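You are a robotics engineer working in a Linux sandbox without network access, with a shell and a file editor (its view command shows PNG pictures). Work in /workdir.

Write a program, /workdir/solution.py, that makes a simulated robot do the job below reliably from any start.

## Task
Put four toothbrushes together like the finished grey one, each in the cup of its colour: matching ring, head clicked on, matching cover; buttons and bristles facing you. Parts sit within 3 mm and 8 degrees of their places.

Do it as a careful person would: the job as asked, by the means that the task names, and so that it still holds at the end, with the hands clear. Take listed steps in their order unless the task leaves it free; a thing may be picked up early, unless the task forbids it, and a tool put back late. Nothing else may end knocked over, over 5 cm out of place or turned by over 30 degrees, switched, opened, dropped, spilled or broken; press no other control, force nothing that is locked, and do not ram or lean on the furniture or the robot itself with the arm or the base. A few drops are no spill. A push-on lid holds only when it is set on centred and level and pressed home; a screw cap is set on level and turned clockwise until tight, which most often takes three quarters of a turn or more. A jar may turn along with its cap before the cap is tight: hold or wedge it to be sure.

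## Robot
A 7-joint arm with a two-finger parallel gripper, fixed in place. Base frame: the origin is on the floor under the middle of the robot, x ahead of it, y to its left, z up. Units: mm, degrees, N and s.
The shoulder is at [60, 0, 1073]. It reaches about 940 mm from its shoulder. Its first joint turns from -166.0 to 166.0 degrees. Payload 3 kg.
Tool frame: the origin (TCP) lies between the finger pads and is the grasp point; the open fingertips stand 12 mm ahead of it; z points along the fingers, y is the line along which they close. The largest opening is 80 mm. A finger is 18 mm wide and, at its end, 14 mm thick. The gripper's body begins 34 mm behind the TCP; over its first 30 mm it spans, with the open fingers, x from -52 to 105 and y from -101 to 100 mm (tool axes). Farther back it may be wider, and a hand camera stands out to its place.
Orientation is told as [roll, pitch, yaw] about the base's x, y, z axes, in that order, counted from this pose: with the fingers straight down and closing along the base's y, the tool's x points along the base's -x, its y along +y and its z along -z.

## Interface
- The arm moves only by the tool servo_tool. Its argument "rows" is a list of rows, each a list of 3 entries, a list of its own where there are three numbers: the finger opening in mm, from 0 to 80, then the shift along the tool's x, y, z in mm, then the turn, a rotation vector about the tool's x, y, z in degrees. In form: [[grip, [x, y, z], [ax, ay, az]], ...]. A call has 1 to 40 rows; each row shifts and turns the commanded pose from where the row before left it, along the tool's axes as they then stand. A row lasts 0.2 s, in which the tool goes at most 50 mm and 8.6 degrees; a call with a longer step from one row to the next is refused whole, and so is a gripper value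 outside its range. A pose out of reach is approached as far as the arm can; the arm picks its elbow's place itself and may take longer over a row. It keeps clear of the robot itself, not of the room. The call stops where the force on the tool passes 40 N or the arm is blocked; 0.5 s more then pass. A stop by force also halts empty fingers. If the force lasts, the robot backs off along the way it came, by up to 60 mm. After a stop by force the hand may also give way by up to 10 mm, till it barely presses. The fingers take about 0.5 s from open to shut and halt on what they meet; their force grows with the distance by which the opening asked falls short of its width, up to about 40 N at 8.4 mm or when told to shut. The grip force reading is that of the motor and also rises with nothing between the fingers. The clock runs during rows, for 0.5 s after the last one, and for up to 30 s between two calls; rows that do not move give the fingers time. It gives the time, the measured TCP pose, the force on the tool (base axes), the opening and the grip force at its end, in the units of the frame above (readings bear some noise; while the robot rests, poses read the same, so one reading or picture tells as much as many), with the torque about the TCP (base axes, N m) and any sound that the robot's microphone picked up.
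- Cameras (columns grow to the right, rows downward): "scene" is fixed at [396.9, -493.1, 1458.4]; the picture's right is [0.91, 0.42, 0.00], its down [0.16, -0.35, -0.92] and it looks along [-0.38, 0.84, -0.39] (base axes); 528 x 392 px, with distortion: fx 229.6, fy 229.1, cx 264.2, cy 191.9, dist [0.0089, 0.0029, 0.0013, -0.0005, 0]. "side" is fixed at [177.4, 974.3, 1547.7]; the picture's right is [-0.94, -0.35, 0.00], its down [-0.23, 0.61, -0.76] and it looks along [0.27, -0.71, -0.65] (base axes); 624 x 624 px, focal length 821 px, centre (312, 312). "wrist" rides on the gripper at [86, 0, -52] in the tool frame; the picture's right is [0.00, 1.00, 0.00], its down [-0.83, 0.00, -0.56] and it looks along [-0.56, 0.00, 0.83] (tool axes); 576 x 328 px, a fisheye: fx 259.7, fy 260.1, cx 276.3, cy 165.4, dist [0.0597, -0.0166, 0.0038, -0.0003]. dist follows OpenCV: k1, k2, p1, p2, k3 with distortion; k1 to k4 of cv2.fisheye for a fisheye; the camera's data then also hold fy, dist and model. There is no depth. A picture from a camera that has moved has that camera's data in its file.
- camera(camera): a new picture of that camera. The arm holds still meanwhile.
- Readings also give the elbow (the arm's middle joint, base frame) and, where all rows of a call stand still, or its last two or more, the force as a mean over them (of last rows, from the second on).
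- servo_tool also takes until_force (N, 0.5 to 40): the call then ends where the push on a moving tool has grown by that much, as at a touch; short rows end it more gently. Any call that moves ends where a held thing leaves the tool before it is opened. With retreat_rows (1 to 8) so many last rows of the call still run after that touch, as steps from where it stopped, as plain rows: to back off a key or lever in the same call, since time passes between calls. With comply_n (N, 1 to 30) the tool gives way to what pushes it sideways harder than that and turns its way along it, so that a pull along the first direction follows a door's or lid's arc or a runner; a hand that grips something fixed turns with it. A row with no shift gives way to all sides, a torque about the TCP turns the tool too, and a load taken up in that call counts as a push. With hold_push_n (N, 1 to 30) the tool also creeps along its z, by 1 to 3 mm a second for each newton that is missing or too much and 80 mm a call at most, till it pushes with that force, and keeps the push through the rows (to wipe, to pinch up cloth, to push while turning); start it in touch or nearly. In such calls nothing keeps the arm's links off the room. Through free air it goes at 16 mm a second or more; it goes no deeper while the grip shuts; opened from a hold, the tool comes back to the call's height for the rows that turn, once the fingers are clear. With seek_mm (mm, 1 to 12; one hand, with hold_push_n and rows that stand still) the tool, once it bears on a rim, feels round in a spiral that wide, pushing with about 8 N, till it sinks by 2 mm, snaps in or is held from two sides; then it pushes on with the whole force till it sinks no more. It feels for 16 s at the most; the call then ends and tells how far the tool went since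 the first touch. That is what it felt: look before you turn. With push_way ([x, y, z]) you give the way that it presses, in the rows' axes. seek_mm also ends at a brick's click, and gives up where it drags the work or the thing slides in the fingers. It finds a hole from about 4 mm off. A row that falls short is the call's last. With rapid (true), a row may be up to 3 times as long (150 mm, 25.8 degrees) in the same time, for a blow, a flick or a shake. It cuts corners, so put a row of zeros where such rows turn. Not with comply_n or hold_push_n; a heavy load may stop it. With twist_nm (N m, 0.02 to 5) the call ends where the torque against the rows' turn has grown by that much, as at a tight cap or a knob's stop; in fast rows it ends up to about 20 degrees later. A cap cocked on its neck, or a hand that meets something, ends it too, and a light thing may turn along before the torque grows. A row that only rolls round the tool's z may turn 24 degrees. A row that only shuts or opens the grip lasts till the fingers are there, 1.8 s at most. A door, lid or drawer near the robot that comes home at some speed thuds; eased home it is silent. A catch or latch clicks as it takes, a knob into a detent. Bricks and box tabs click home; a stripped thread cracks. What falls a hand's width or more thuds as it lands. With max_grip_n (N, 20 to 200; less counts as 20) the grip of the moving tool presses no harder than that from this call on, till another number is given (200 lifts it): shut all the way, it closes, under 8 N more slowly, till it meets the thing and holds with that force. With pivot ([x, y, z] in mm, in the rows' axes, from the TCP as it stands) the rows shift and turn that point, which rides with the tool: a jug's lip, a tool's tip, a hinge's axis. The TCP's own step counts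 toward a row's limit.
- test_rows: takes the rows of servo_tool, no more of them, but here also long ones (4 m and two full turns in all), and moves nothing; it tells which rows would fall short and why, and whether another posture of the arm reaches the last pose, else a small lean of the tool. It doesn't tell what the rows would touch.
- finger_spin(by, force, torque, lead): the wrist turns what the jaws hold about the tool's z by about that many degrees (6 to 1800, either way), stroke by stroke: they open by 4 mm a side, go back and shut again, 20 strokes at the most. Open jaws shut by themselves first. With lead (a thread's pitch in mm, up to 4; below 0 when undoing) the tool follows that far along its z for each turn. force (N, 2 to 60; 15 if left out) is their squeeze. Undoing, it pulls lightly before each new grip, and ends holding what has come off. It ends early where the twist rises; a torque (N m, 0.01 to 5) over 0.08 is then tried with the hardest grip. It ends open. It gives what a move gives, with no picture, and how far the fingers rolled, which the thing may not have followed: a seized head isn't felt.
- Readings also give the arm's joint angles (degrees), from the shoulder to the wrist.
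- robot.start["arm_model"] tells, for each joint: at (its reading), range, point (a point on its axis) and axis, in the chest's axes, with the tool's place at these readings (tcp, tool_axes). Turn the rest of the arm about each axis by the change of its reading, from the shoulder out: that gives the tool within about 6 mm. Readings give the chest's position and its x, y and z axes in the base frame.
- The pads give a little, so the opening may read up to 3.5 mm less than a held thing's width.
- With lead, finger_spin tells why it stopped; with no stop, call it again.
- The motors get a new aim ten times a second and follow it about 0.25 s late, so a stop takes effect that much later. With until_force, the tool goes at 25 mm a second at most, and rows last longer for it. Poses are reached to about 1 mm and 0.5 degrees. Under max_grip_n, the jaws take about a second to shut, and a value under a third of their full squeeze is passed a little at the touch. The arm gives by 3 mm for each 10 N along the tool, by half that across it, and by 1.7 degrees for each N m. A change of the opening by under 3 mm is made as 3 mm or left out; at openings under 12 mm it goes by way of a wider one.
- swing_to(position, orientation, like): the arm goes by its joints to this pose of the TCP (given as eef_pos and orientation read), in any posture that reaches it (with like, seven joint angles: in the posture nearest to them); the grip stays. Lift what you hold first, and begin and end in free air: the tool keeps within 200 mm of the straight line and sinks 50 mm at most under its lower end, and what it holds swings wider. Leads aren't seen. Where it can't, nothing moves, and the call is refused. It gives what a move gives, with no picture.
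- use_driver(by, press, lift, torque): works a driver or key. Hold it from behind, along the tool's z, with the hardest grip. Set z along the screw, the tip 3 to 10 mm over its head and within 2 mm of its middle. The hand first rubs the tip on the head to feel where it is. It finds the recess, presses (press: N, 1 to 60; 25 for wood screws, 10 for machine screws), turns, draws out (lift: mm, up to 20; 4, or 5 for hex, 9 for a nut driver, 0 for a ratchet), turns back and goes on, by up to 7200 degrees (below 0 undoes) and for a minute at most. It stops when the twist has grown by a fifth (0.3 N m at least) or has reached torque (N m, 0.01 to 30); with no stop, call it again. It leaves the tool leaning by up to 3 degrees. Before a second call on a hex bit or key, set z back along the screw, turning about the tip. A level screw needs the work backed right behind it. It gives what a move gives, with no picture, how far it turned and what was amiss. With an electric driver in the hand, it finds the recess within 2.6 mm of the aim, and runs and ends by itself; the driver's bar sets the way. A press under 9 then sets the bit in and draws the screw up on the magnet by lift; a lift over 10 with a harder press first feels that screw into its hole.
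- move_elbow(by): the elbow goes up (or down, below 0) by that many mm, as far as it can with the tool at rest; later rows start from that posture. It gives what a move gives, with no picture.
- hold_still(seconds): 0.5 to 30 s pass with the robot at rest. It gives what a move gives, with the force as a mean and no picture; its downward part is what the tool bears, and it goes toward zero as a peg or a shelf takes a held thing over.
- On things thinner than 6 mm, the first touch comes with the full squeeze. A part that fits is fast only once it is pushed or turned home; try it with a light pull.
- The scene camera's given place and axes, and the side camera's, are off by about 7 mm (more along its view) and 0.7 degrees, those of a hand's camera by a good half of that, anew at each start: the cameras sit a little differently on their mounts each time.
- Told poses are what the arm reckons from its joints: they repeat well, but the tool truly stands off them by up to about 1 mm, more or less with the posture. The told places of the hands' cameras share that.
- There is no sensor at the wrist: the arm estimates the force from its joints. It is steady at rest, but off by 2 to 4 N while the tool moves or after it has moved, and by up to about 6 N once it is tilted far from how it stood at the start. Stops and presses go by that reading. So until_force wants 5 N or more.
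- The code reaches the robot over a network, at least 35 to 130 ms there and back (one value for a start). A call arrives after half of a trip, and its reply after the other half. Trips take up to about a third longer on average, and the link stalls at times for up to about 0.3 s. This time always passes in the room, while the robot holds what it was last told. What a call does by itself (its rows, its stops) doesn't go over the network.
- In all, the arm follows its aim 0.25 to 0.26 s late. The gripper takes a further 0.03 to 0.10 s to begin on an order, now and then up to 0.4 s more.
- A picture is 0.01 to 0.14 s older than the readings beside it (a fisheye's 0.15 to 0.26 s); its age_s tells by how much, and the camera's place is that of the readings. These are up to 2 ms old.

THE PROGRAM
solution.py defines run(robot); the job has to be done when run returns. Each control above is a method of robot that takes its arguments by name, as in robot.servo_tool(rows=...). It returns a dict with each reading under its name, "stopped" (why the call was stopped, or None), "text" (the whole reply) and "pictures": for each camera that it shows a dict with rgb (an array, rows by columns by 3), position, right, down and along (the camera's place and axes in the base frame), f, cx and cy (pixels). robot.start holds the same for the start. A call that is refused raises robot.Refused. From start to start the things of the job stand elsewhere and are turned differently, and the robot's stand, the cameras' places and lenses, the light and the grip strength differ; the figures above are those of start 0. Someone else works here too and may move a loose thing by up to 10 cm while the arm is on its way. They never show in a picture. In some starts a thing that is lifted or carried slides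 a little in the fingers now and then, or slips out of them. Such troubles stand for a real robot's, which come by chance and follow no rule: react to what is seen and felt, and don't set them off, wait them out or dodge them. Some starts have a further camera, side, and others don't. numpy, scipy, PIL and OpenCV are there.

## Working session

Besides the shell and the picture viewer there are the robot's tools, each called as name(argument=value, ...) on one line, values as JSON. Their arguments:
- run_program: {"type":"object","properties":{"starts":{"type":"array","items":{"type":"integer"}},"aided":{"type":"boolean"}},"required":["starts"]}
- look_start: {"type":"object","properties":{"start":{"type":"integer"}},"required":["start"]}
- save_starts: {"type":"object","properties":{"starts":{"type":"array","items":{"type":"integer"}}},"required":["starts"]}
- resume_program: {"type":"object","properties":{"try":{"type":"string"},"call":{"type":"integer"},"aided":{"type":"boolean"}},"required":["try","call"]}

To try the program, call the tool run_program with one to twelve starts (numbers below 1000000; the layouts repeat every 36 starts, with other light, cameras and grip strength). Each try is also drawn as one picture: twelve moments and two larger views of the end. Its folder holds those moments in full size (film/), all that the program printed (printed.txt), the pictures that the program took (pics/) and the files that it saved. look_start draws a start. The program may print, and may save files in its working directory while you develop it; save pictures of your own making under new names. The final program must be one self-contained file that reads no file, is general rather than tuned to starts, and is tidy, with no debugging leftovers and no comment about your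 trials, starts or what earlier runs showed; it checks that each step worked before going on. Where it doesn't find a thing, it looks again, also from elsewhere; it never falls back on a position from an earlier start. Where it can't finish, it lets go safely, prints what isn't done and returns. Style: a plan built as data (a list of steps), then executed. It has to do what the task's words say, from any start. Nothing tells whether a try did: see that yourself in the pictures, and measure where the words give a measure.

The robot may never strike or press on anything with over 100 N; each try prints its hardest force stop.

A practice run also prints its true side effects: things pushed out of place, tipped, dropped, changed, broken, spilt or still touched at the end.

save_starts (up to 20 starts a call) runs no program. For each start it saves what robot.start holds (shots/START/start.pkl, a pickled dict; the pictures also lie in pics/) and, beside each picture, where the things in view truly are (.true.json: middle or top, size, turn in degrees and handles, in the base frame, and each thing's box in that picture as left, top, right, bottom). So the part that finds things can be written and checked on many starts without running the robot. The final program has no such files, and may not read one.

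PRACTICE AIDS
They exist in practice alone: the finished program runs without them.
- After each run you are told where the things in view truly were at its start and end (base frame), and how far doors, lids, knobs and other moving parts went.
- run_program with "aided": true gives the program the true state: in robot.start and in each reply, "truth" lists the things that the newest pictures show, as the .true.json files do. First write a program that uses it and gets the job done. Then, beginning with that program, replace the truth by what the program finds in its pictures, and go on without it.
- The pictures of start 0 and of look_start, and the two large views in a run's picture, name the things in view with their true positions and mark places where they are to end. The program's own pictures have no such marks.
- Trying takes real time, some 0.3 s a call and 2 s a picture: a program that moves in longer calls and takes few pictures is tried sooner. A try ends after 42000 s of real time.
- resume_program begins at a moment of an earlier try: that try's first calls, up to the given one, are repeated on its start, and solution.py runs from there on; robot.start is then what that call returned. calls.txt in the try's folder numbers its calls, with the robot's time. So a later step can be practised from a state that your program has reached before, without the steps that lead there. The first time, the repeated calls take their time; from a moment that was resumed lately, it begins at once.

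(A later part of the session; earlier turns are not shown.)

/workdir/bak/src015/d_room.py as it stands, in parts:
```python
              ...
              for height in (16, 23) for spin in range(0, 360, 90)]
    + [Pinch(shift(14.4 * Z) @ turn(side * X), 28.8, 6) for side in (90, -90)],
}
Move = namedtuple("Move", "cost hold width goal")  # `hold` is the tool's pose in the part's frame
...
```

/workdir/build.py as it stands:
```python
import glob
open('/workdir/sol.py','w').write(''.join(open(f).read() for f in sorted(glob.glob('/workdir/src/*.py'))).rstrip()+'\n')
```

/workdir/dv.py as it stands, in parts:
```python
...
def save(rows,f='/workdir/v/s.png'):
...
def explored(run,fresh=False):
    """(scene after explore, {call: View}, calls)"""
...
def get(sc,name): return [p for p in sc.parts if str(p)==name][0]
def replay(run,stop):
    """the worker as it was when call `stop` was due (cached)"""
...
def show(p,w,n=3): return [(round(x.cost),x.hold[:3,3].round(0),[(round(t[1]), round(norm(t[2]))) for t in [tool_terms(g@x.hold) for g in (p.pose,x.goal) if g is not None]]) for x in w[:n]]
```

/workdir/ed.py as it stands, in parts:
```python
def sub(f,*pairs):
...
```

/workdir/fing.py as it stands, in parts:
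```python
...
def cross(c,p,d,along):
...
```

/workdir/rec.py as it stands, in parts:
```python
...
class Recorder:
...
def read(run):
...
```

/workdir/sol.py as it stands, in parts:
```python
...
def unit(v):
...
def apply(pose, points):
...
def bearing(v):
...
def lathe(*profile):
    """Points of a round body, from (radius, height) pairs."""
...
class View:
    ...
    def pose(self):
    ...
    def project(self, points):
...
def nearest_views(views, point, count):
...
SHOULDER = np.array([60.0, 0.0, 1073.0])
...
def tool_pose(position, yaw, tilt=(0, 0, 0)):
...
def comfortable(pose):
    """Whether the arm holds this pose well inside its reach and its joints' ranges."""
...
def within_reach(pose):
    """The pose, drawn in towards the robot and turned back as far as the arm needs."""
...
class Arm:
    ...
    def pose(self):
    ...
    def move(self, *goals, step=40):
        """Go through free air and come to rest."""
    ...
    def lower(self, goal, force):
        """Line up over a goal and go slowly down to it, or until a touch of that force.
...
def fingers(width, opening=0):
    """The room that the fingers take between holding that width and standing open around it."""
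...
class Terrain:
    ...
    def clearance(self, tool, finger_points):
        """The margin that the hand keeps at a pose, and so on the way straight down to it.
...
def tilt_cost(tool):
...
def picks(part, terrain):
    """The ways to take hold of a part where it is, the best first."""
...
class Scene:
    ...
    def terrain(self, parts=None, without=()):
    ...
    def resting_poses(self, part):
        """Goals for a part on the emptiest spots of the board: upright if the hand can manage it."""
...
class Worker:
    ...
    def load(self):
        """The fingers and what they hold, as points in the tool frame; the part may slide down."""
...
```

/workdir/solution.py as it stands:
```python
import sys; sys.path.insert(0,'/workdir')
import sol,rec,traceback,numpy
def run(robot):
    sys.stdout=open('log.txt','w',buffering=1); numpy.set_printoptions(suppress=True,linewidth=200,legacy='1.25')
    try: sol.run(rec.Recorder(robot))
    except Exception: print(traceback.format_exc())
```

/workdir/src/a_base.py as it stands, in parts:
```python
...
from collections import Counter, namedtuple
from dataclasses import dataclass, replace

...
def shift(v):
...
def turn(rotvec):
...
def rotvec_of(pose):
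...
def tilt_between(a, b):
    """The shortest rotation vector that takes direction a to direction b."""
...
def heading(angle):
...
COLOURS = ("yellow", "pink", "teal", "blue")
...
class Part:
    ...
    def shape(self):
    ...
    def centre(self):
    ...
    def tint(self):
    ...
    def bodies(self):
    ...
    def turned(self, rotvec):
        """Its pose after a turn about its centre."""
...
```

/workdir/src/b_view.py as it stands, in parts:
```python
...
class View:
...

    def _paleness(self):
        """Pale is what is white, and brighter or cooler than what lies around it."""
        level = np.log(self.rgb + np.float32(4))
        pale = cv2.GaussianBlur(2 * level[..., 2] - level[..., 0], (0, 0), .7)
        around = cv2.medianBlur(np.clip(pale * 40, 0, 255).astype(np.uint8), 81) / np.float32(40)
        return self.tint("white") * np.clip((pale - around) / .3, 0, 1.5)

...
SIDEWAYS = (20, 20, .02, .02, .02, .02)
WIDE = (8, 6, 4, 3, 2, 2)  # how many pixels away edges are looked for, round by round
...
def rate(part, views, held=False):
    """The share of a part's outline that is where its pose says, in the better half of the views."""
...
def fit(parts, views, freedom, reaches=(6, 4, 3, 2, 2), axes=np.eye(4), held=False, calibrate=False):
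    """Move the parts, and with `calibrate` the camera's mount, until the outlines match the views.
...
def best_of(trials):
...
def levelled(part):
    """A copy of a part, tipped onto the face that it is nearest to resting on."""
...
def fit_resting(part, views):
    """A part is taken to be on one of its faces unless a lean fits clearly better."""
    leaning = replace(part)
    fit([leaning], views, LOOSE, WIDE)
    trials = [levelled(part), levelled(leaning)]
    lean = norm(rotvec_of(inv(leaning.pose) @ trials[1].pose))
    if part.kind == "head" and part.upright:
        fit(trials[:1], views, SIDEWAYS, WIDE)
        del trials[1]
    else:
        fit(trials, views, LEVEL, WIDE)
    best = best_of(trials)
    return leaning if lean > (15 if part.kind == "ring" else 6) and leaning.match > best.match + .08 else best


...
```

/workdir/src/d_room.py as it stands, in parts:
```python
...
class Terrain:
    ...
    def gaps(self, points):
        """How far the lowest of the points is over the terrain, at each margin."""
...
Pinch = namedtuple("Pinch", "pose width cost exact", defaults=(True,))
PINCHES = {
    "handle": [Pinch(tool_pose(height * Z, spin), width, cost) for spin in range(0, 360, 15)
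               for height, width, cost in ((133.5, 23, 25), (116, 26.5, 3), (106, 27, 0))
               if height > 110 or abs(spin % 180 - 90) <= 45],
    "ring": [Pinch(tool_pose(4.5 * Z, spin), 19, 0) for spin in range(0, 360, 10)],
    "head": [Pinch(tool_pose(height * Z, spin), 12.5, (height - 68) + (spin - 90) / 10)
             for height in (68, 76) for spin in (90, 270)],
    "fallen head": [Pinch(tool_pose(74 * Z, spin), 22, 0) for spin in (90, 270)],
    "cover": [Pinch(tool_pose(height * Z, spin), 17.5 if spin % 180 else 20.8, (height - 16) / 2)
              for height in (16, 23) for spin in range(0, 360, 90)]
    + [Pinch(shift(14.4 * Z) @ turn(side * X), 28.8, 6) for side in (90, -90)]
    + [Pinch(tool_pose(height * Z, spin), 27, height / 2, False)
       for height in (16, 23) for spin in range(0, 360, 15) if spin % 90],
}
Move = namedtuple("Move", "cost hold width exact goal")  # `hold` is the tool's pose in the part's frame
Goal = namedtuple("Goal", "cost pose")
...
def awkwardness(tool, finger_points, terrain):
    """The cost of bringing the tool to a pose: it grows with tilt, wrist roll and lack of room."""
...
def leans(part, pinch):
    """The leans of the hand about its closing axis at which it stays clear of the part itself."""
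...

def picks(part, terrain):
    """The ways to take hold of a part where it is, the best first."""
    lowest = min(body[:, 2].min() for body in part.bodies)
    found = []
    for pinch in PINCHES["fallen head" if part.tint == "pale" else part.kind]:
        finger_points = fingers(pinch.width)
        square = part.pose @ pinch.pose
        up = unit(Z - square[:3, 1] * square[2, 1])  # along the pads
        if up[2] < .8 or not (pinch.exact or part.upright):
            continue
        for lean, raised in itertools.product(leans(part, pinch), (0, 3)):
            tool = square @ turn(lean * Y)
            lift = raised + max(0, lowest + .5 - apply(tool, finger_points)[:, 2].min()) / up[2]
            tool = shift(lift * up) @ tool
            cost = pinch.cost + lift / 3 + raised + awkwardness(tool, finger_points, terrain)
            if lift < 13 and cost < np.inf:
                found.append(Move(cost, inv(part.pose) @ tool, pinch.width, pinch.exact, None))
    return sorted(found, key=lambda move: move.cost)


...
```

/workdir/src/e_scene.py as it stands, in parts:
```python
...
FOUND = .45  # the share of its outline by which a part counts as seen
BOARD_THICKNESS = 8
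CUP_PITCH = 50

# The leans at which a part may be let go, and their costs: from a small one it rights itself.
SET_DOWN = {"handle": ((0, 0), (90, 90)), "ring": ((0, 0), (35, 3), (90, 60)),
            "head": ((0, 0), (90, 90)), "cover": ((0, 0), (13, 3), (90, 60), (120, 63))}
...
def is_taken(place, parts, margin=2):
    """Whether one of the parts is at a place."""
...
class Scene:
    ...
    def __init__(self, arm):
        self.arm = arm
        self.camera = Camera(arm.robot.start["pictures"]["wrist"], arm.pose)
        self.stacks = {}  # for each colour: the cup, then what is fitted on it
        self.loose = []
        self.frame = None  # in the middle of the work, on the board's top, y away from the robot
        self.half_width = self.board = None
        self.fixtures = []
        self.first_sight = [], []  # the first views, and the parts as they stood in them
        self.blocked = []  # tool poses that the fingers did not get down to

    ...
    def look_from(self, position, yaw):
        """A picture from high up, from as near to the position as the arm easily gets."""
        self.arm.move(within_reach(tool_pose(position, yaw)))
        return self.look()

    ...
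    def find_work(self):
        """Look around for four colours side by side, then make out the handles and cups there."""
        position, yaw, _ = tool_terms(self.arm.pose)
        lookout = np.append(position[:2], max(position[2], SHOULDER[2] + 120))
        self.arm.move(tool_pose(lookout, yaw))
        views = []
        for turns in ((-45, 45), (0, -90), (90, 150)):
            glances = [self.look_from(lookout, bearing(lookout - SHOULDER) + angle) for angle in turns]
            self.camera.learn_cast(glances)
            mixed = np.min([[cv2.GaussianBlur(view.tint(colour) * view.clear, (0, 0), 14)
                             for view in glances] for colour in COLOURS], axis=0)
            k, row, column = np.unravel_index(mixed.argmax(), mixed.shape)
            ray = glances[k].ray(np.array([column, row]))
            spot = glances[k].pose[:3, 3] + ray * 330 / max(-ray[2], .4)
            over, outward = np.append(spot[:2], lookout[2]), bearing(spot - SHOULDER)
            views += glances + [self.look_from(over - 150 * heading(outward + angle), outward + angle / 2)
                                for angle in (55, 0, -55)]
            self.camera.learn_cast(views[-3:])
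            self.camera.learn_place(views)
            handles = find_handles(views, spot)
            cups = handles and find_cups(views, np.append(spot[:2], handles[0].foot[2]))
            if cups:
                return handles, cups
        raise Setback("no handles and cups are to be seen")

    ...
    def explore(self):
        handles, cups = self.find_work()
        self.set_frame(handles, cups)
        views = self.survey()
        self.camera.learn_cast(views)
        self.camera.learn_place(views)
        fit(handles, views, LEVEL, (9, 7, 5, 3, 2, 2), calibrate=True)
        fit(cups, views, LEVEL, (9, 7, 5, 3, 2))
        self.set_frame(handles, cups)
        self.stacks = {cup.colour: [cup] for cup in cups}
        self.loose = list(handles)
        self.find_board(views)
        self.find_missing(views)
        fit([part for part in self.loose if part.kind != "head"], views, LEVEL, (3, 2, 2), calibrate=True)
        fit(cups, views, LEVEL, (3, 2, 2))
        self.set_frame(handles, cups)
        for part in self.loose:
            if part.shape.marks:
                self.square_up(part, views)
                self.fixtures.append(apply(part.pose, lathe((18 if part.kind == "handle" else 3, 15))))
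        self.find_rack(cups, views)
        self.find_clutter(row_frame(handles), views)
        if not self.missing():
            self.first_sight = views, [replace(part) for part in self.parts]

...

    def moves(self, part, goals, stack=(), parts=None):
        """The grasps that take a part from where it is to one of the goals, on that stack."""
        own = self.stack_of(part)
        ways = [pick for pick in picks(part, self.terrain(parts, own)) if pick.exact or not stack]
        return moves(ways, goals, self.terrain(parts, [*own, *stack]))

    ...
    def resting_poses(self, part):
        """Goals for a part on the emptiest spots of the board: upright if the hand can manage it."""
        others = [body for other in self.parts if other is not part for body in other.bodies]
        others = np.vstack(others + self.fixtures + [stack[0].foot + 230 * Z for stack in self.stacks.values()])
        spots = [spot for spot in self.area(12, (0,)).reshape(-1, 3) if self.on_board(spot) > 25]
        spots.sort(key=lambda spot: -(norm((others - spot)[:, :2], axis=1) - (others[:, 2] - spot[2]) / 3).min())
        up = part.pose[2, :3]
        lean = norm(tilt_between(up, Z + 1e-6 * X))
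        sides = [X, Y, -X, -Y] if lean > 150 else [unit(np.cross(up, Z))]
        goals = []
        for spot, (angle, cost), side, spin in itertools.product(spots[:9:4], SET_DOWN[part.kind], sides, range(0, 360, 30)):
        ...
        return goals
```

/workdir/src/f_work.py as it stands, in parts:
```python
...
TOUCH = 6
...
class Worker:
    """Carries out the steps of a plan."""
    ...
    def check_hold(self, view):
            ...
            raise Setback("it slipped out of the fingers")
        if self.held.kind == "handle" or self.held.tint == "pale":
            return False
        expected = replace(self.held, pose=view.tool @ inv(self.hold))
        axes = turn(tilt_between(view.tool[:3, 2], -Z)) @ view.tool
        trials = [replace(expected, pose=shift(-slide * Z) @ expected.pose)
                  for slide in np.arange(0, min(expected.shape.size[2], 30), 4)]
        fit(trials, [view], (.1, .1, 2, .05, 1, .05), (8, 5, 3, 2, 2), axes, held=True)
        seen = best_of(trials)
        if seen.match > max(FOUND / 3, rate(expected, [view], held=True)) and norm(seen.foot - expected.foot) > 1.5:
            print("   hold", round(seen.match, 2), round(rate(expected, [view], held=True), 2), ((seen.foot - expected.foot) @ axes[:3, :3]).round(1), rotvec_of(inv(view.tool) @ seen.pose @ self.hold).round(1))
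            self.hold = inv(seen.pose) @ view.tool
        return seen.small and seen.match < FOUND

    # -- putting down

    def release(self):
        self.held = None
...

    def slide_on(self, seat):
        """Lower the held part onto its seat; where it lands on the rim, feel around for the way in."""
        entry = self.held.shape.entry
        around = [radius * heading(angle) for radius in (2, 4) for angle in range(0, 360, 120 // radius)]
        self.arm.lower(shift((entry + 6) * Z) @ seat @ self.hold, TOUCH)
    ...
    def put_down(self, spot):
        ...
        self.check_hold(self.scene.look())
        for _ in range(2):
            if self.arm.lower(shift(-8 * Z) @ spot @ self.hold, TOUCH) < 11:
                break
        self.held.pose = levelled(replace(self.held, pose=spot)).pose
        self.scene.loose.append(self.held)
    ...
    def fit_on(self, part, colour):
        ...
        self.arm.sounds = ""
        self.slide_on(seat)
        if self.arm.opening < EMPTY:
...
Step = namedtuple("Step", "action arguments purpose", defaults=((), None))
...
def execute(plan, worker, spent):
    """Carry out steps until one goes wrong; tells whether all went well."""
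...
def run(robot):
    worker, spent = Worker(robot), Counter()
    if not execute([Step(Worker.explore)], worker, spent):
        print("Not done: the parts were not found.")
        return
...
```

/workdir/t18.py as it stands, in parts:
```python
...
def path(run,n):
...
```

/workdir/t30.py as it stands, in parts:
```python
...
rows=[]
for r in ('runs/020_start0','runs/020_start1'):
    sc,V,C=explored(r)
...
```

```bash
cd /workdir && cat > t31.py <<'E'
from dv import *
w=replay('runs/020_start0',344); sc=w.scene
p=[p for p in sc.loose if p.kind=='head'][0]; print(p,p.match,p.pose, bearing(p.axis), bearing(p.foot-SHOULDER))
t=sc.terrain(without=[p]); W=picks(p,t); print(show(p,W,40))
for x in W[-4:]:
    G=[g for g in sc.resting_poses(p) if g.cost==0]
    print([(int(comfortable(g.pose@x.hold)),t.clearance(g.pose@x.hold,fingers(22)),round(tilt_cost(g.pose@x.hold),0)) for g in G[:12]])
E
python t31.py | tail -12
```

```text
the:24@0 
set_aside white head 343
end call 344 test_rows
white head 0.5431489777482809 [[ -1.     0.01  -0.05 298.98]
 [  0.05   0.12  -0.99 540.99]
 [  0.    -0.99  -0.12 879.38]
 [  0.     0.     0.     1.  ]] -92.6205623318386 66.16708583056217
[(6, array([  0., -10.,  73.]), [(87, 2)]), (6, array([  0., -10.,  73.]), [(87, 3)]), (6, array([  0., -10.,  73.]), [(87, 7)]), (6, array([  0., -10.,  73.]), [(87, 8)]), (7, array([  0., -11.,  73.]), [(87, 12)]), (7, array([  0., -11.,  73.]), [(87, 13)]), (8, array([  0., -11.,  73.]), [(87, 17)]), (8, array([  0., -11.,  73.]), [(87, 18)]), (9, array([  0., -12.,  73.]), [(87, 23)]), (10, array([  0., -13.,  72.]), [(87, 2)]), (10, array([  0., -13.,  72.]), [(87, 3)])]
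[(0, 0, inf), (0, 0, inf), (1, 0, inf), (1, 0, inf), (0, 0, inf), (0, 0, inf), (0, 0, inf), (0, 0, inf), (1, 0, inf), (1, 0, inf), (1, 0, inf), (1, 0, inf)]
[(0, 0, inf), (0, 0, inf), (1, 0, inf), (1, 0, inf), (0, 0, inf), (0, 0, inf), (0, 0, inf), (0, 0, inf), (1, 0, inf), (1, 0, inf), (1, 0, inf), (1, 0, inf)]
[(0, 8, inf), (0, 0, inf), (1, 0, inf), (1, 0, inf), (0, 0, inf), (0, 0, inf), (0, 0, inf), (0, 0, inf), (1, 0, inf), (1, 8, inf), (1, 8, inf), (1, 8, inf)]
[(0, 0, inf), (0, 0, inf), (1, 0, inf), (1, 0, inf), (0, 0, inf), (0, 0, inf), (0, 0, inf), (0, 0, inf), (1, 0, inf), (1, 0, inf), (1, 0, inf), (1, 0, inf)]
```

```bash
cd /workdir && cat > t31.py <<'E'
from dv import *
sc,V,C=explored('runs/020_start0')
H=[p for p in sc.loose if p.kind=='head']; G=get(sc,'pink handle')
vs=[v for n,v in V.items() if 298<n<360]
rows=[]
for p,prof in ((H[1],lathe((3,0),(3,15))),(G,lathe((18,0),(18,15)))):
    row=[]
    c=p.foot+8*Z
    for v in sorted(nearest_views(vs,c,12),key=lambda v:unit(v.pose[:3,3]-c)[2])[:4]:
        k=5;size=64; o=v.project(c)-size/2
        im=cv2.warpAffine(v.rgb,np.array([[k,0,-o[0]*k],[0,k,-o[1]*k]],float),(size*k,size*k),flags=cv2.INTER_CUBIC)
        for q in v.project(apply(p.pose,prof))[::3]: cv2.circle(im,((q-o)*k).astype(int),1,(255,0,0),-1)
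        row.append(im)
    rows.append(row)
rows.append([V[309].rgb,V[311].rgb])
save(rows)
E
python t31.py; python tl.py runs/020_start0 343 362
```

```text
343 camera 
344 test_rows 
345 servo 31  t 691.9 [297.3, 499.5, 926.1] [-0.2, 0.0, -2.8] F [0.2, -0.2, 0.8] w 35.8 0.0  
346 camera 
347 servo 28  t 698.5 [297.2, 499.4, 923.8] [-0.1, 0.3, 177.2] F [0.7, 0.2, 1.4] w 35.8 0.1  
348 camera 
349 servo 17  t 702.9 [295.0, 467.3, 929.9] [0.2, -2.0, 87.4] F [0.3, 0.8, 0.9] w 35.8 0.1  
350 camera 
351 servo 9 6 t 705.8 [295.3, 468.9, 904.2] [0.2, -0.8, 87.4] F [-0.6, 0.5, 1.5] w 35.8 0.1  
352 servo 9 6 t 708.1 [296.0, 467.6, 879.8] [0.2, -0.9, 86.9] F [-0.1, 0.0, 0.9] w 35.8 0.1  
353 servo 4  t 710.5 [296.0, 467.6, 879.3] [-0.4, -0.7, 87.0] F [-0.2, 0.3, 1.2] w 14.5 19.9  
354 servo 4  t 711.9 [296.0, 467.6, 879.3] [-0.4, -0.7, 87.0] F [-0.2, 0.2, 1.2] w 14.0 39.3  
355 servo 8  t 714.1 [296.2, 467.4, 929.5] [-0.4, -0.7, 87.0] F [-0.1, 0.7, -0.2] w 14.0 40.2  
356 camera 
      356 brush head [300. 501. 924.] {'yaw': 85.0, 'tilt': 100}
357 servo 7  t 716.3 [301.6, 511.7, 933.1] [0.4, 4.7, 90.1] F [0.5, 0.1, 0.8] w 14.0 40.1  
358 camera 
      358 brush head [304. 545. 924.] {'yaw': 96.0, 'tilt': 94}
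359 servo 17 6 t 720.1 [300.9, 511.5, 886.2] [0.2, 5.1, 90.1] F [-0.3, -0.2, 2.8] w 14.0 40.0 stopped in row 16: the force on the tool changed by as much as was asked; the commanded pose now lies on the row's line, as far along as the tool got 
360 servo 4  t 721.7 [300.9, 511.5, 886.2] [0.2, 5.1, 90.1] F [0.2, -0.4, 1.7] w 26.0 0.1  
361 servo 8  t 723.9 [300.9, 511.3, 936.4] [0.2, 5.2, 90.1] F [-0.1, 0.8, 1.3] w 26.0 0.1  
362 servo 11  t 726.9 [299.6, 511.5, 1157.1] [-0.4, 0.2, 90.1] F [-0.2, 0.9, 0.3] w 26.0 0.1  
```

View /workdir/v/s.png

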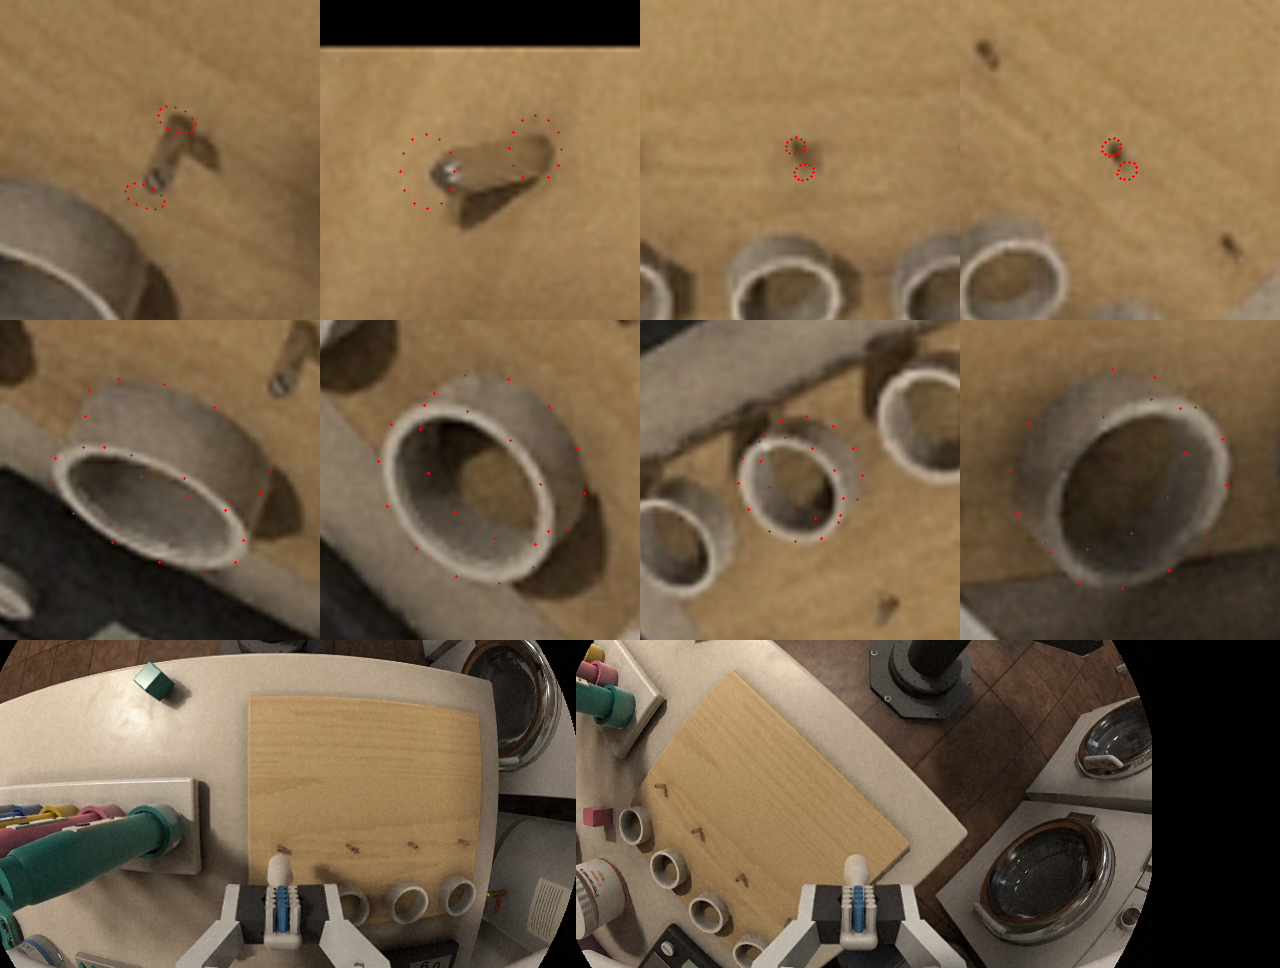

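```bash
cd /workdir && cat > e1.py <<'E'
from ed import sub
sub('b_view.py',
'''    trials = [levelled(part), levelled(leaning)]
    lean = norm(rotvec_of(inv(leaning.pose) @ trials[1].pose))
    if part.kind == "head" and part.upright:
        fit(trials[:1], views, SIDEWAYS, WIDE)
        del trials[1]
    else:
''','''    trials = [levelled(part), levelled(leaning), replace(leaning, pose=leaning.turned(tilt_between(leaning.axis, Z)))]
    lean = norm(rotvec_of(inv(leaning.pose) @ trials[1].pose))
    if part.kind == "head" and part.upright:
        del trials[1:]
        fit(trials, views, SIDEWAYS, WIDE)
    else:
''',
'''    def _paleness(self):''','''    def specks(self, colour):
        """How thickly small things of a colour lie around each pixel."""
        small = cv2.morphologyEx(cv2.GaussianBlur(self.tint(colour), (0, 0), 2), cv2.MORPH_TOPHAT, np.ones((21, 21)))
        return cv2.GaussianBlur(small ** 2 * self.clear, (0, 0), 16)

    def _paleness(self):''')
sub('e_scene.py',
'''            mixed = np.min([[cv2.GaussianBlur(view.tint(colour) * view.clear, (0, 0), 14)
                             for view in glances] for colour in COLOURS], axis=0)
''','''            mixed = np.min([[view.specks(colour) for view in glances] for colour in COLOURS], axis=0)
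''',
'''        self.arm.move(within_reach(tool_pose(position, yaw)))
''','''        with suppress(Setback):
            self.arm.move(within_reach(tool_pose(position, yaw)))
''',
'''        self.fixtures = []
''','''        self.fixtures = []
        self.pegs = []  # where the heads stood
''',
'''                self.fixtures.append(apply(part.pose, lathe((18 if part.kind == "handle" else 3, 15))))
''','''                self.fixtures.append(part.foot + lathe(HOLDER if part.kind == "handle" else PEG))
        self.pegs = [part.foot for part in self.loose if part.kind == "head"]
''',
'''CUP_PITCH = 50
''','''CUP_PITCH = 50
HOLDER, PEG = (18, 16), (2, 12)  # radius and height of what the handles and the heads come standing on
''',
('''        up = part.pose[2, :3]
''',''),'''        pegs = [peg for peg in self.pegs if not is_taken(peg, set(self.loose) - {part}, 8)]
        up = part.pose[2, :3]
        lean = norm(tilt_between(up, Z + 1e-6 * X))
        sides = [X, Y, -X, -Y] if lean > 150 else [unit(np.cross(up, Z))]
        goals = []
        for (angle, cost), side, spin in itertools.product(SET_DOWN[part.kind], sides, range(0, 360, 30)):
            placed = replace(part, pose=turn(spin * Z) @ turn(min(angle, lean) * side))
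            under = np.append(placed.centre[:2], min(body[:, 2].min() for body in placed.bodies))
            for spot in pegs if part.kind == "head" and placed.upright else spots[:9:4]:
                # What has to lie is the easier to stand up, the more it lies across the arm.
                lengthwise = abs(placed.axis @ heading(bearing(spot - SHOULDER)))
                goals.append(Goal(cost + 10 * lengthwise, shift(spot - under) @ placed.pose))
        return goals
''',
'''"""Goals for a part on the emptiest spots of the board: upright if the hand can manage it."""''',
'''"""Goals for a part on the emptiest spots of the board, or a free peg: upright if the hand can."""''')
sub('a_base.py','from dataclasses','from contextlib import suppress\nfrom dataclasses')
sub('d_room.py',
'''             for height in (68, 76) for spin in (90, 270)],
''','''             for height in (68, 76) for spin in (90, 270)]
    + [Pinch(tool_pose((0, -4.5, 70), spin), 15, 25) for spin in (0, 180)],
''',
'''28.8, 6) for side in (90, -90)]
    + [Pinch(tool_pose(height * Z, spin), 27, height / 2, False)
       for height in (16, 23) for spin in range(0, 360, 15) if spin % 90],
''','''28.8, 6) for side in (90, -90)],
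''',
('''def picks(part, terrain):''','''def moves('''),'''def pinches(part):
    """The pinches of a part's kind and, for a small part, inexact ones from all sides."""
    yield from PINCHES["fallen head" if part.tint == "pale" else part.kind]
    for yaw in range(0, 360, 15) if part.small else ():
        tool = tool_pose(part.centre, yaw)
        yield Pinch(inv(part.pose) @ tool, np.ptp(part.bodies[0] @ tool[:3, 1]), 10 if part.upright else 50, False)


def picks(part, terrain):
    """The ways to take hold of a part where it is, the best first. The fingertips stay above its
    underside, and above low things beside it."""
    lowest = min(body[:, 2].min() for body in part.bodies)
    found = []
    for pinch in pinches(part):
        finger_points = fingers(pinch.width)
        square = part.pose @ pinch.pose
        up = unit(Z - square[:3, 1] * square[2, 1])  # along the pads
        for lean in leans(part, pinch) if up[2] > .8 else ():
            tips = apply(square @ turn(lean * Y), finger_points)
            least = max(0, lowest + .5 - tips[:, 2].min())
            for raised in np.unique(np.ceil(-2 - least - terrain.gaps(tips)[::2]).clip(0)):
                lift = (least + raised) / up[2]
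                tool = shift(lift * up) @ square @ turn(lean * Y)
                cost = pinch.cost + lift / 3 + raised + awkwardness(tool, finger_points, terrain) if lift < 14 else np.inf
                if cost < np.inf:
                    found.append(Move(cost, inv(part.pose) @ tool, pinch.width, pinch.exact, None))
    return sorted(found, key=lambda move: move.cost)


''')
sub('f_work.py',
('''        if self.held.kind == "handle" or self.held.tint == "pale":''','''            print("   hold"'''),
'''        expected = replace(self.held, pose=view.tool @ inv(self.hold))
        if expected.kind == "handle" or expected.tint == "pale":
            return False
        if self.held.tint == "pale":
            poses = [view.tool @ shift(aside * Y) @ turn(swing * Y) @ inv(self.hold)
                     for aside in (-4, 0, 4) for swing in range(-16, 17, 4)]
        else:
            poses = [shift(-slide * Z) @ expected.pose for slide in np.arange(0, min(expected.shape.size[2], 30), 4)]
        axes = turn(tilt_between(view.tool[:3, 2], -Z)) @ view.tool
        trials = [replace(expected, pose=pose) for pose in poses]
        fit(trials, [view], (.1, .1, 2, .05, 1, .05), (8, 5, 3, 2, 2), axes, held=True)
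        seen = best_of(trials)
        if seen.match > max(FOUND / 3, 1.5 * rate(expected, [view], held=True)) and norm(seen.foot - expected.foot) > 1.5:
''',
'''    def slide_on(self, seat):''','''    def slide_on(self, seat, entry):''',
'''        entry = self.held.shape.entry
''','',
'''self.slide_on(seat)''','''self.slide_on(seat, part.shape.entry)''',
'''        for _ in range(2):
            if self.arm.lower(shift(-8 * Z) @ spot @ self.hold, TOUCH) < 11:
                break
''','''        if self.held.kind == "head" and replace(self.held, pose=spot).upright:
            self.slide_on(spot, PEG[1])
        elif self.arm.lower(shift(-8 * Z) @ spot @ self.hold, TOUCH) > 11:
            self.arm.lower(shift(-8 * Z) @ spot @ self.hold, TOUCH)
''',
'''    if not execute([Step(Worker.explore)], worker, spent):
''','''    if not any(execute([Step(Worker.explore)], worker, spent) for _ in range(2)):
''')
E
python e1.py && cat > t31.py <<'E'
from dv import *
w=replay('runs/020_start1',159); sc=w.scene; sc.pegs=[]
p=get(sc,'yellow cover')
t=sc.terrain(without=[p]); print(show(p,picks(p,t),5)); print(show(p,sc.moves(p,sc.resting_poses(p))))
E
python t31.py; python t24.py runs/020_start0 runs/020_start1
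```

```text
[(42, array([-12.,   7.,  14.]), [(70, 9)]), (60, array([-2.,  1., 14.]), [(135, 15)]), (65, array([-1.,  1., 14.]), [(135, 10)]), (65, array([-5.,  3., 15.]), [(150, 10)]), (66, array([-5.,  3., 15.]), [(150, 5)])]
[(106, array([-12.,   7.,  14.]), [(70, 9), (61, 9)]), (106, array([-12.,   7.,  14.]), [(70, 9), (61, 9)]), (107, array([-12.,   7.,  14.]), [(70, 9), (61, 9)])]
bha:40 yha:24 pha:23 yri:8 tha:23 bri:20 bhe:8 pri:16 yhe:6 bco:22@2 tri:16 phe:7 yco:8 the:33 pco:35@4 tco:6 
39
   blue cover 0 1 [(6, array([ 0.,  0., 16.]), [(26, 0), (90, 0)], 1.0)]
   pink cover 0 1 [(20, array([ 0.,  0., 23.]), [(82, 10), (60, 10)], 1.0)]
bha:40 yha:23 bri:34 pha:23 yri:16 bhe:8 tha:23 pri:23 yhe:6 bco:9 tri:19 phe:6 yco:37@6 the:6 pco:10 tco:6 
40
   yellow cover 85 1 [(91, array([-12.,  -0.,  24.]), [(-22, 25), (113, 25)], 0.09)]
```

```bash
cd /workdir && cat > devsolution.py <<'E'
import sys; sys.path.insert(0,'/workdir')
import sol,rec,traceback,numpy,os,pickle
def run(robot):
    sys.stdout=open('log.txt','w',buffering=1); numpy.set_printoptions(suppress=True,linewidth=200,legacy='1.25')
    if robot.start.get('t',1)>0:
        w=pickle.load(open('/workdir/resume.pkl','rb'))
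        def init(s,r): s.__dict__=w.__dict__; s.arm.robot=r
        sol.Worker.__init__=init
        def explore(s): pass
        sol.Worker.explore=explore
    if os.path.exists('/workdir/hack.py'): exec(open('/workdir/hack.py').read(),sol.__dict__)
    try: sol.run(rec.Recorder(robot))
    except Exception: print(traceback.format_exc())
E
cp devsolution.py solution.py; cat > t31.py <<'E'
from dv import *
w=replay('runs/020_start0',344); sc=w.scene; sc.pegs=[p.foot for p in sc.first_sight[1] if p.kind=='head']
pickle.dump(w,open('resume.pkl','wb'))
E
python t31.py; sed -n 340,346p runs/020_start0/calls.txt | cut -c1-150
```

```text
340 667.5 s servo_tool
341 667.5 s camera
342 669.7 s servo_tool
343 669.8 s camera
344 683.1 s test_rows
345 691.9 s servo_tool
346 692.0 s camera
```

resume_program(try="020_start0", call=342, aided=true)

```text
start 0: the program ran to its end; ended at 1401 s after 407 calls; force stops 0; side effects: none; picture: runs/021_start0/film.png
truly, at the start (base frame, mm): toothbrush handle middle [467.0, 576.0, 950.0], turned -45.0 degrees; marker ring middle [259.0, 501.0, 864.0], turned 136.0 degrees; bristle cover middle [447.0, 329.0, 874.0], turned -87.0 degrees; toothbrush handle middle [428.0, 616.0, 950.0], turned -45.0 degrees; marker ring middle [338.0, 438.0, 864.0], turned -66.0 degrees; bristle cover middle [572.0, 529.0, 874.0], turned 83.0 degrees; toothbrush handle middle [388.0, 655.0, 950.0], turned -45.0 degrees; marker ring middle [288.0, 530.0, 872.0], turned -20.0 degrees; bristle cover middle [291.0, 465.0, 874.0], turned 68.0 degrees; toothbrush handle middle [507.0, 537.0, 950.0], turned -45.0 degrees; marker ring middle [496.0, 605.0, 864.0], turned -107.0 degrees; bristle cover middle [600.0, 478.0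, 874.0], turned 116.0 degrees; brush head middle [350.0, 617.0, 910.0], turned -45.0 degrees; brush head middle [389.0, 577.0, 910.0], turned -45.0 degrees; brush head middle [429.0, 538.0, 910.0], turned -45.0 degrees; brush head middle [468.0, 498.0, 910.0], turned -45.0 degrees
truly, at the end (base frame, mm): toothbrush handle middle [527.0, 420.0, 958.0], turned -44.0 degrees; marker ring middle [527.0, 421.0, 1015.0], turned -176.0 degrees; bristle cover middle [524.0, 417.0, 1092.0], turned -45.0 degrees; toothbrush handle middle [562.0, 385.0, 958.0], turned -46.0 degrees; marker ring middle [562.0, 385.0, 1015.0], turned -127.0 degrees; bristle cover middle [572.0, 529.0, 874.0], turned 83.0 degrees; toothbrush handle middle [597.0, 350.0, 958.0], turned -46.0 degrees; marker ring middle [597.0, 351.0, 1015.0], turned -20.0 degrees; bristle cover middle [595.0, 347.0, 1092.0], turned 135.0 degrees; toothbrush handle middle [632.0, 315.0, 958.0], turned -45.0 degrees; marker ring middle [633.0, 314.0, 1015.0], turned 104.0 degrees; bristle cover middle [629.0, 312.0, 1092.0], turned -45.0 degrees; brush head middle [560.0, 384.0, 1062.0], turned -45.0 degrees; brush head middle [595.0, 349.0, 1062.0], turned -45.0 degrees; brush head middle [630.0, 313.0, 1062.0], turned -45.0 degrees; brush head middle [525.0, 418.0, 1062.0], turned -42.0 degrees
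```

run_program(starts=[0,1,26], aided=true)

```text
start 0: the program ran to its end; ended at 731 s after 367 calls; force stops 0; side effects: none; picture: runs/022_start0/film.png
truly, at the start (base frame, mm): toothbrush handle middle [467.0, 576.0, 950.0], turned -45.0 degrees; marker ring middle [259.0, 501.0, 864.0], turned 136.0 degrees; bristle cover middle [447.0, 329.0, 874.0], turned -87.0 degrees; toothbrush handle middle [428.0, 616.0, 950.0], turned -45.0 degrees; marker ring middle [338.0, 438.0, 864.0], turned -66.0 degrees; bristle cover middle [572.0, 529.0, 874.0], turned 83.0 degrees; toothbrush handle middle [388.0, 655.0, 950.0], turned -45.0 degrees; marker ring middle [288.0, 530.0, 872.0], turned -20.0 degrees; bristle cover middle [291.0, 465.0, 874.0], turned 68.0 degrees; toothbrush handle middle [507.0, 537.0, 950.0], turned -45.0 degrees; marker ring middle [496.0, 605.0, 864.0], turned -107.0 degrees; bristle cover middle [600.0, 478.0, 874.0], turned 116.0 degrees; brush head middle [350.0, 617.0, 910.0], turned -45.0 degrees; brush head middle [389.0, 577.0, 910.0], turned -45.0 degrees; brush head middle [429.0, 538.0, 910.0], turned -45.0 degrees; brush head middle [468.0, 498.0, 910.0], turned -45.0 degrees
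truly, at the end (base frame, mm): toothbrush handle middle [527.0, 421.0, 958.0], turned -45.0 degrees; marker ring middle [527.0, 421.0, 1015.0], turned 141.0 degrees; bristle cover middle [524.0, 418.0, 1092.0], turned -45.0 degrees; toothbrush handle middle [562.0, 385.0, 958.0], turned -45.0 degrees; marker ring middle [562.0, 385.0, 1015.0], turned -127.0 degrees; bristle cover middle [559.0, 383.0, 1092.0], turned 135.0 degrees; toothbrush handle middle [597.0, 350.0, 958.0], turned -46.0 degrees; marker ring middle [597.0, 349.0, 1015.0], turned -20.0 degrees; bristle cover middle [594.0, 347.0, 1092.0], turned 135.0 degrees; toothbrush handle middle [632.0, 315.0, 958.0], turned -45.0 degrees; marker ring middle [632.0, 315.0, 1015.0], turned 103.0 degrees; bristle cover middle [630.0, 312.0, 1092.0], turned -45.0 degrees; brush head middle [560.0, 384.0, 1062.0], turned -45.0 degrees; brush head middle [595.0, 348.0, 1062.0], turned -45.0 degrees; brush head middle [631.0, 313.0, 1062.0], turned -45.0 degrees; brush head middle [525.0, 419.0, 1062.0], turned -45.0 degrees

start 1: the program ran to its end; ended at 736 s after 375 calls; force stops 0; side effects: none; picture: runs/022_start1/film.png
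truly, at the start (base frame, mm): toothbrush handle middle [467.0, 506.0, 950.0], turned -45.0 degrees; marker ring middle [299.0, 413.0, 864.0], turned 89.0 degrees; bristle cover middle [304.0, 475.0, 882.0], turned 122.0 degrees; toothbrush handle middle [428.0, 545.0, 950.0], turned -45.0 degrees; marker ring middle [517.0, 511.0, 864.0], turned -134.0 degrees; bristle cover middle [267.0, 494.0, 882.0], turned 33.0 degrees; toothbrush handle middle [388.0, 585.0, 950.0], turned -45.0 degrees; marker ring middle [621.0, 366.0, 864.0], turned 142.0 degrees; bristle cover middle [511.0, 409.0, 873.0], turned -104.0 degrees; toothbrush handle middle [507.0, 466.0, 950.0], turned -45.0 degrees; marker ring middle [397.0, 429.0, 872.0], turned -40.0 degrees; bristle cover middle [414.0, 301.0, 874.0], turned 92.0 degrees; brush head middle [350.0, 546.0, 910.0], turned -45.0 degrees; brush head middle [389.0, 507.0, 910.0], turned -45.0 degrees; brush head middle [429.0, 467.0, 910.0], turned -45.0 degrees; brush head middle [468.0, 427.0, 910.0], turned -45.0 degrees
truly, at the end (base frame, mm): toothbrush handle middle [527.0, 351.0, 958.0], turned -44.0 degrees; marker ring middle [527.0, 351.0, 1015.0], turned 123.0 degrees; bristle cover middle [524.0, 348.0, 1092.0], turned 135.0 degrees; toothbrush handle middle [561.0, 314.0, 958.0], turned -45.0 degrees; marker ring middle [562.0, 314.0, 1015.0], turned 151.0 degrees; bristle cover middle [559.0, 311.0, 1092.0], turned -45.0 degrees; toothbrush handle middle [598.0, 279.0, 958.0], turned -45.0 degrees; marker ring middle [598.0, 280.0, 1015.0], turned -109.0 degrees; bristle cover middle [595.0, 277.0, 1092.0], turned -45.0 degrees; toothbrush handle middle [633.0, 244.0, 958.0], turned -50.0 degrees;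 marker ring middle [633.0, 244.0, 1015.0], turned -167.0 degrees; bristle cover middle [629.0, 242.0, 1092.0], turned 135.0 degrees; brush head middle [525.0, 349.0, 1062.0], turned -45.0 degrees; brush head middle [560.0, 313.0, 1062.0], turned -45.0 degrees; brush head middle [596.0, 278.0, 1062.0], turned -45.0 degrees; brush head middle [631.0, 242.0, 1062.0], turned -45.0 degrees

start 26: the program ran to its end; ended at 822 s after 425 calls; force stops 0; side effects: none; picture: runs/022_start26/film.png
truly, at the start (base frame, mm): toothbrush handle middle [538.0, 506.0, 950.0], turned -45.0 degrees; marker ring middle [436.0, 479.0, 872.0], turned 69.0 degrees; bristle cover middle [716.0, 378.0, 874.0], turned 97.0 degrees; toothbrush handle middle [498.0, 545.0, 950.0], turned -45.0 degrees; marker ring middle [415.0, 345.0, 864.0], turned -82.0 degrees; bristle cover middle [382.0, 389.0, 874.0], turned -138.0 degrees; toothbrush handle middle [459.0, 585.0, 950.0], turned -45.0 degrees; marker ring middle [484.0, 383.0, 872.0], turned -148.0 degrees; bristle cover middle [535.0, 365.0, 870.0], turned 41.0 degrees; toothbrush handle middle [578.0, 466.0, 950.0], turned -45.0 degrees; marker ring middle [349.0, 429.0, 864.0], turned 86.0 degrees; bristle cover middle [581.0, 519.0, 874.0], turned -134.0 degrees; brush head middle [420.0, 546.0, 910.0], turned -45.0 degrees; brush head middle [460.0, 507.0, 910.0], turned -45.0 degrees; brush head middle [499.0, 467.0, 910.0], turned -45.0 degrees; brush head middle [539.0, 428.0, 910.0], turned -45.0 degrees
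truly, at the end (base frame, mm): toothbrush handle middle [597.0, 350.0, 958.0], turned -42.0 degrees; marker ring middle [597.0, 349.0, 1015.0], turned -53.0 degrees; bristle cover middle [594.0, 347.0, 1092.0], turned 135.0 degrees; toothbrush handle middle [632.0, 314.0, 958.0], turned -45.0 degrees; marker ring middle [632.0, 314.0, 1015.0], turned -53.0 degrees; bristle cover middle [629.0, 312.0, 1092.0], turned -45.0 degrees; toothbrush handle middle [667.0, 280.0, 958.0], turned -45.0 degrees; marker ring middle [668.0, 280.0, 1015.0], turned 168.0 degrees; bristle cover middle [665.0, 277.0, 1092.0], turned 135.0 degrees; toothbrush handle middle [704.0, 244.0, 958.0], turned -45.0 degrees; marker ring middle [704.0, 245.0, 1015.0], turned 116.0 degrees; bristle cover middle [701.0, 241.0, 1092.0], turned 135.0 degrees; brush head middle [596.0, 348.0, 1062.0], turned -45.0 degrees; brush head middle [630.0, 313.0, 1062.0], turned -45.0 degrees; brush head middle [666.0, 278.0, 1062.0], turned -45.0 degrees; brush head middle [702.0, 242.0, 1062.0], turned -45.0 degrees
```

```bash
cd /workdir && python lg.py runs/021_start0; python lg.py -s runs/022*; grep -h "spin\|hold" runs/022*/log.txt | tr '\n' ' '; python tl.py runs/022_start1 -c | grep handle;  python tl.py runs/022_start26 -c | grep handle
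```

```text
== runs/021_start0
explore 0
the:24@0 
set_aside white head 0 | grasp 100 73 [(87, 1), (150, 5)] | w 14.5
the:23@0 
set_aside white head 47 | elbow 133 48 | grasp 30 74 [(-30, 36), (90, 55)] | w 14.5 | short 13.0 | short 13.0 | short 13.0 | short 13.0 | short -.7
the:7 pco:43@1 tco:6 
square teal 103 | track .78 [.3 -.2 0] | spin .7
white head teal 105 | grasp 7 68 [(186, 0), (45, 0)] | w 12.5 | track .47 [.1 -.2 0] | short 6.3 | short 6.2 | push 20 snap | seen .49 [-.3 -.2 .1]
set_aside pink cover 125 !!129 the arm fell short (stopped in row 28: the arm was blocked (hand on something outside))
pco:43@0 tco:6 
set_aside pink cover 158 !!162 the arm fell short (stopped in row 28: the arm was blocked (hand on something outside))
pco:43@0 tco:6 
set_aside pink cover 191 !!195 the arm fell short (stopped in row 28: the arm was blocked (hand on something outside))
pco:43@0 tco:6 
set_aside pink cover 224 !!228 the arm fell short (stopped in row 28: the arm was blocked (hand on something outside))
pco:43@0 tco:6 
set_aside pink cover 257 !!261 the arm fell short (stopped in row 28: the arm was blocked (hand on something outside))
pco:43@0 tco:6 
set_aside pink cover 290 !!294 the arm fell short (stopped in row 28: the arm was blocked (hand on something outside))
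pco:43@0 tco:6 
set_aside pink cover 323 !!327 the arm fell short (stopped in row 28: the arm was blocked (hand on something outside))
pco:43@0 tco:6 
set_aside pink cover 356 !!360 the arm fell short (stopped in row 28: the arm was blocked (hand on something outside))
tco:6 
teal cover teal 389 | grasp 6 16 [(93, 0), (135, 0)] | w 20.5 | short .2 | seen .99 [-.1 -.1 .4]
Not done: the pink brush lacks its cover.

== runs/022_start0
== runs/022_start1
== runs/022_start26
blue cover blue 221 | grasp 7 16 [(45, 0), (-45, 0)] !!229 something is in the way of the fingers
   spin -0.0    spin -0.1    spin 0.9    spin 0.6    spin -4.4    hold 0.19 0.08 [ 0.  -0.   4.6] [ 0.   0.3 -0. ]    spin 0.4    spin 0.1    spin 1.5    spin 0.1    spin 0.2    spin 1.3    spin 3.5       50 toothbrush handle [ 507.  466. 1000.] {'yaw': -45.0, 'tilt': 0}
      52 toothbrush handle [ 634.  245. 1007.] {'yaw': -50.0, 'tilt': 0}
      57 toothbrush handle [632. 244. 958.] {'yaw': -50.0, 'tilt': 0}
      68 toothbrush handle [ 387.  584. 1001.] {'yaw': -45.0, 'tilt': 1}
      70 toothbrush handle [ 598.  280. 1009.] {'yaw': -45.0, 'tilt': 1}
      75 toothbrush handle [598. 279. 958.] {'yaw': -45.0, 'tilt': 0}
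      103 toothbrush handle [ 428.  545. 1000.] {'yaw': -45.0, 'tilt': 0}
      105 toothbrush handle [ 562.  315. 1008.] {'yaw': -45.0, 'tilt': 1}
      110 toothbrush handle [562. 314. 958.] {'yaw': -45.0, 'tilt': 0}
      174 toothbrush handle [468. 503. 950.] {'yaw': -44.0, 'tilt': 0}
      183 toothbrush handle [ 468.  503. 1000.] {'yaw': -44.0, 'tilt': 0}
      185 toothbrush handle [ 527.  350. 1009.] {'yaw': -44.0, 'tilt': 1}
      190 toothbrush handle [527. 351. 958.] {'yaw': -44.0, 'tilt': 0}
      50 toothbrush handle [ 577.  466. 1000.] {'yaw': -45.0, 'tilt': 0}
      52 toothbrush handle [ 704.  244. 1008.] {'yaw': -45.0, 'tilt': 0}
      57 toothbrush handle [704. 244. 958.] {'yaw': -45.0, 'tilt': 0}
      83 toothbrush handle [ 458.  583. 1001.] {'yaw': -45.0, 'tilt': 1}
      85 toothbrush handle [ 667.  279. 1008.] {'yaw': -45.0, 'tilt': 1}
      90 toothbrush handle [668. 280. 958.] {'yaw': -45.0, 'tilt': 0}
      118 toothbrush handle [498. 545. 999.] {'yaw': -45.0, 'tilt': 0}
      120 toothbrush handle [ 633.  316. 1009.] {'yaw': -44.0, 'tilt': 0}
      125 toothbrush handle [632. 316. 958.] {'yaw': -44.0, 'tilt': 0}
      175 toothbrush handle [ 537.  505. 1000.] {'yaw': -45.0, 'tilt': 0}
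      177 toothbrush handle [ 598.  351. 1009.] {'yaw': -45.0, 'tilt': 1}
      182 toothbrush handle [598. 350. 958.] {'yaw': -45.0, 'tilt': 0}
      343 toothbrush handle [599. 349. 959.] {'yaw': -41.0, 'tilt': 2}
      343 toothbrush handle [632. 314. 958.] {'yaw': -45.0, 'tilt': 0}
      345 toothbrush handle [597. 351. 958.] {'yaw': -41.0, 'tilt': 0}
```

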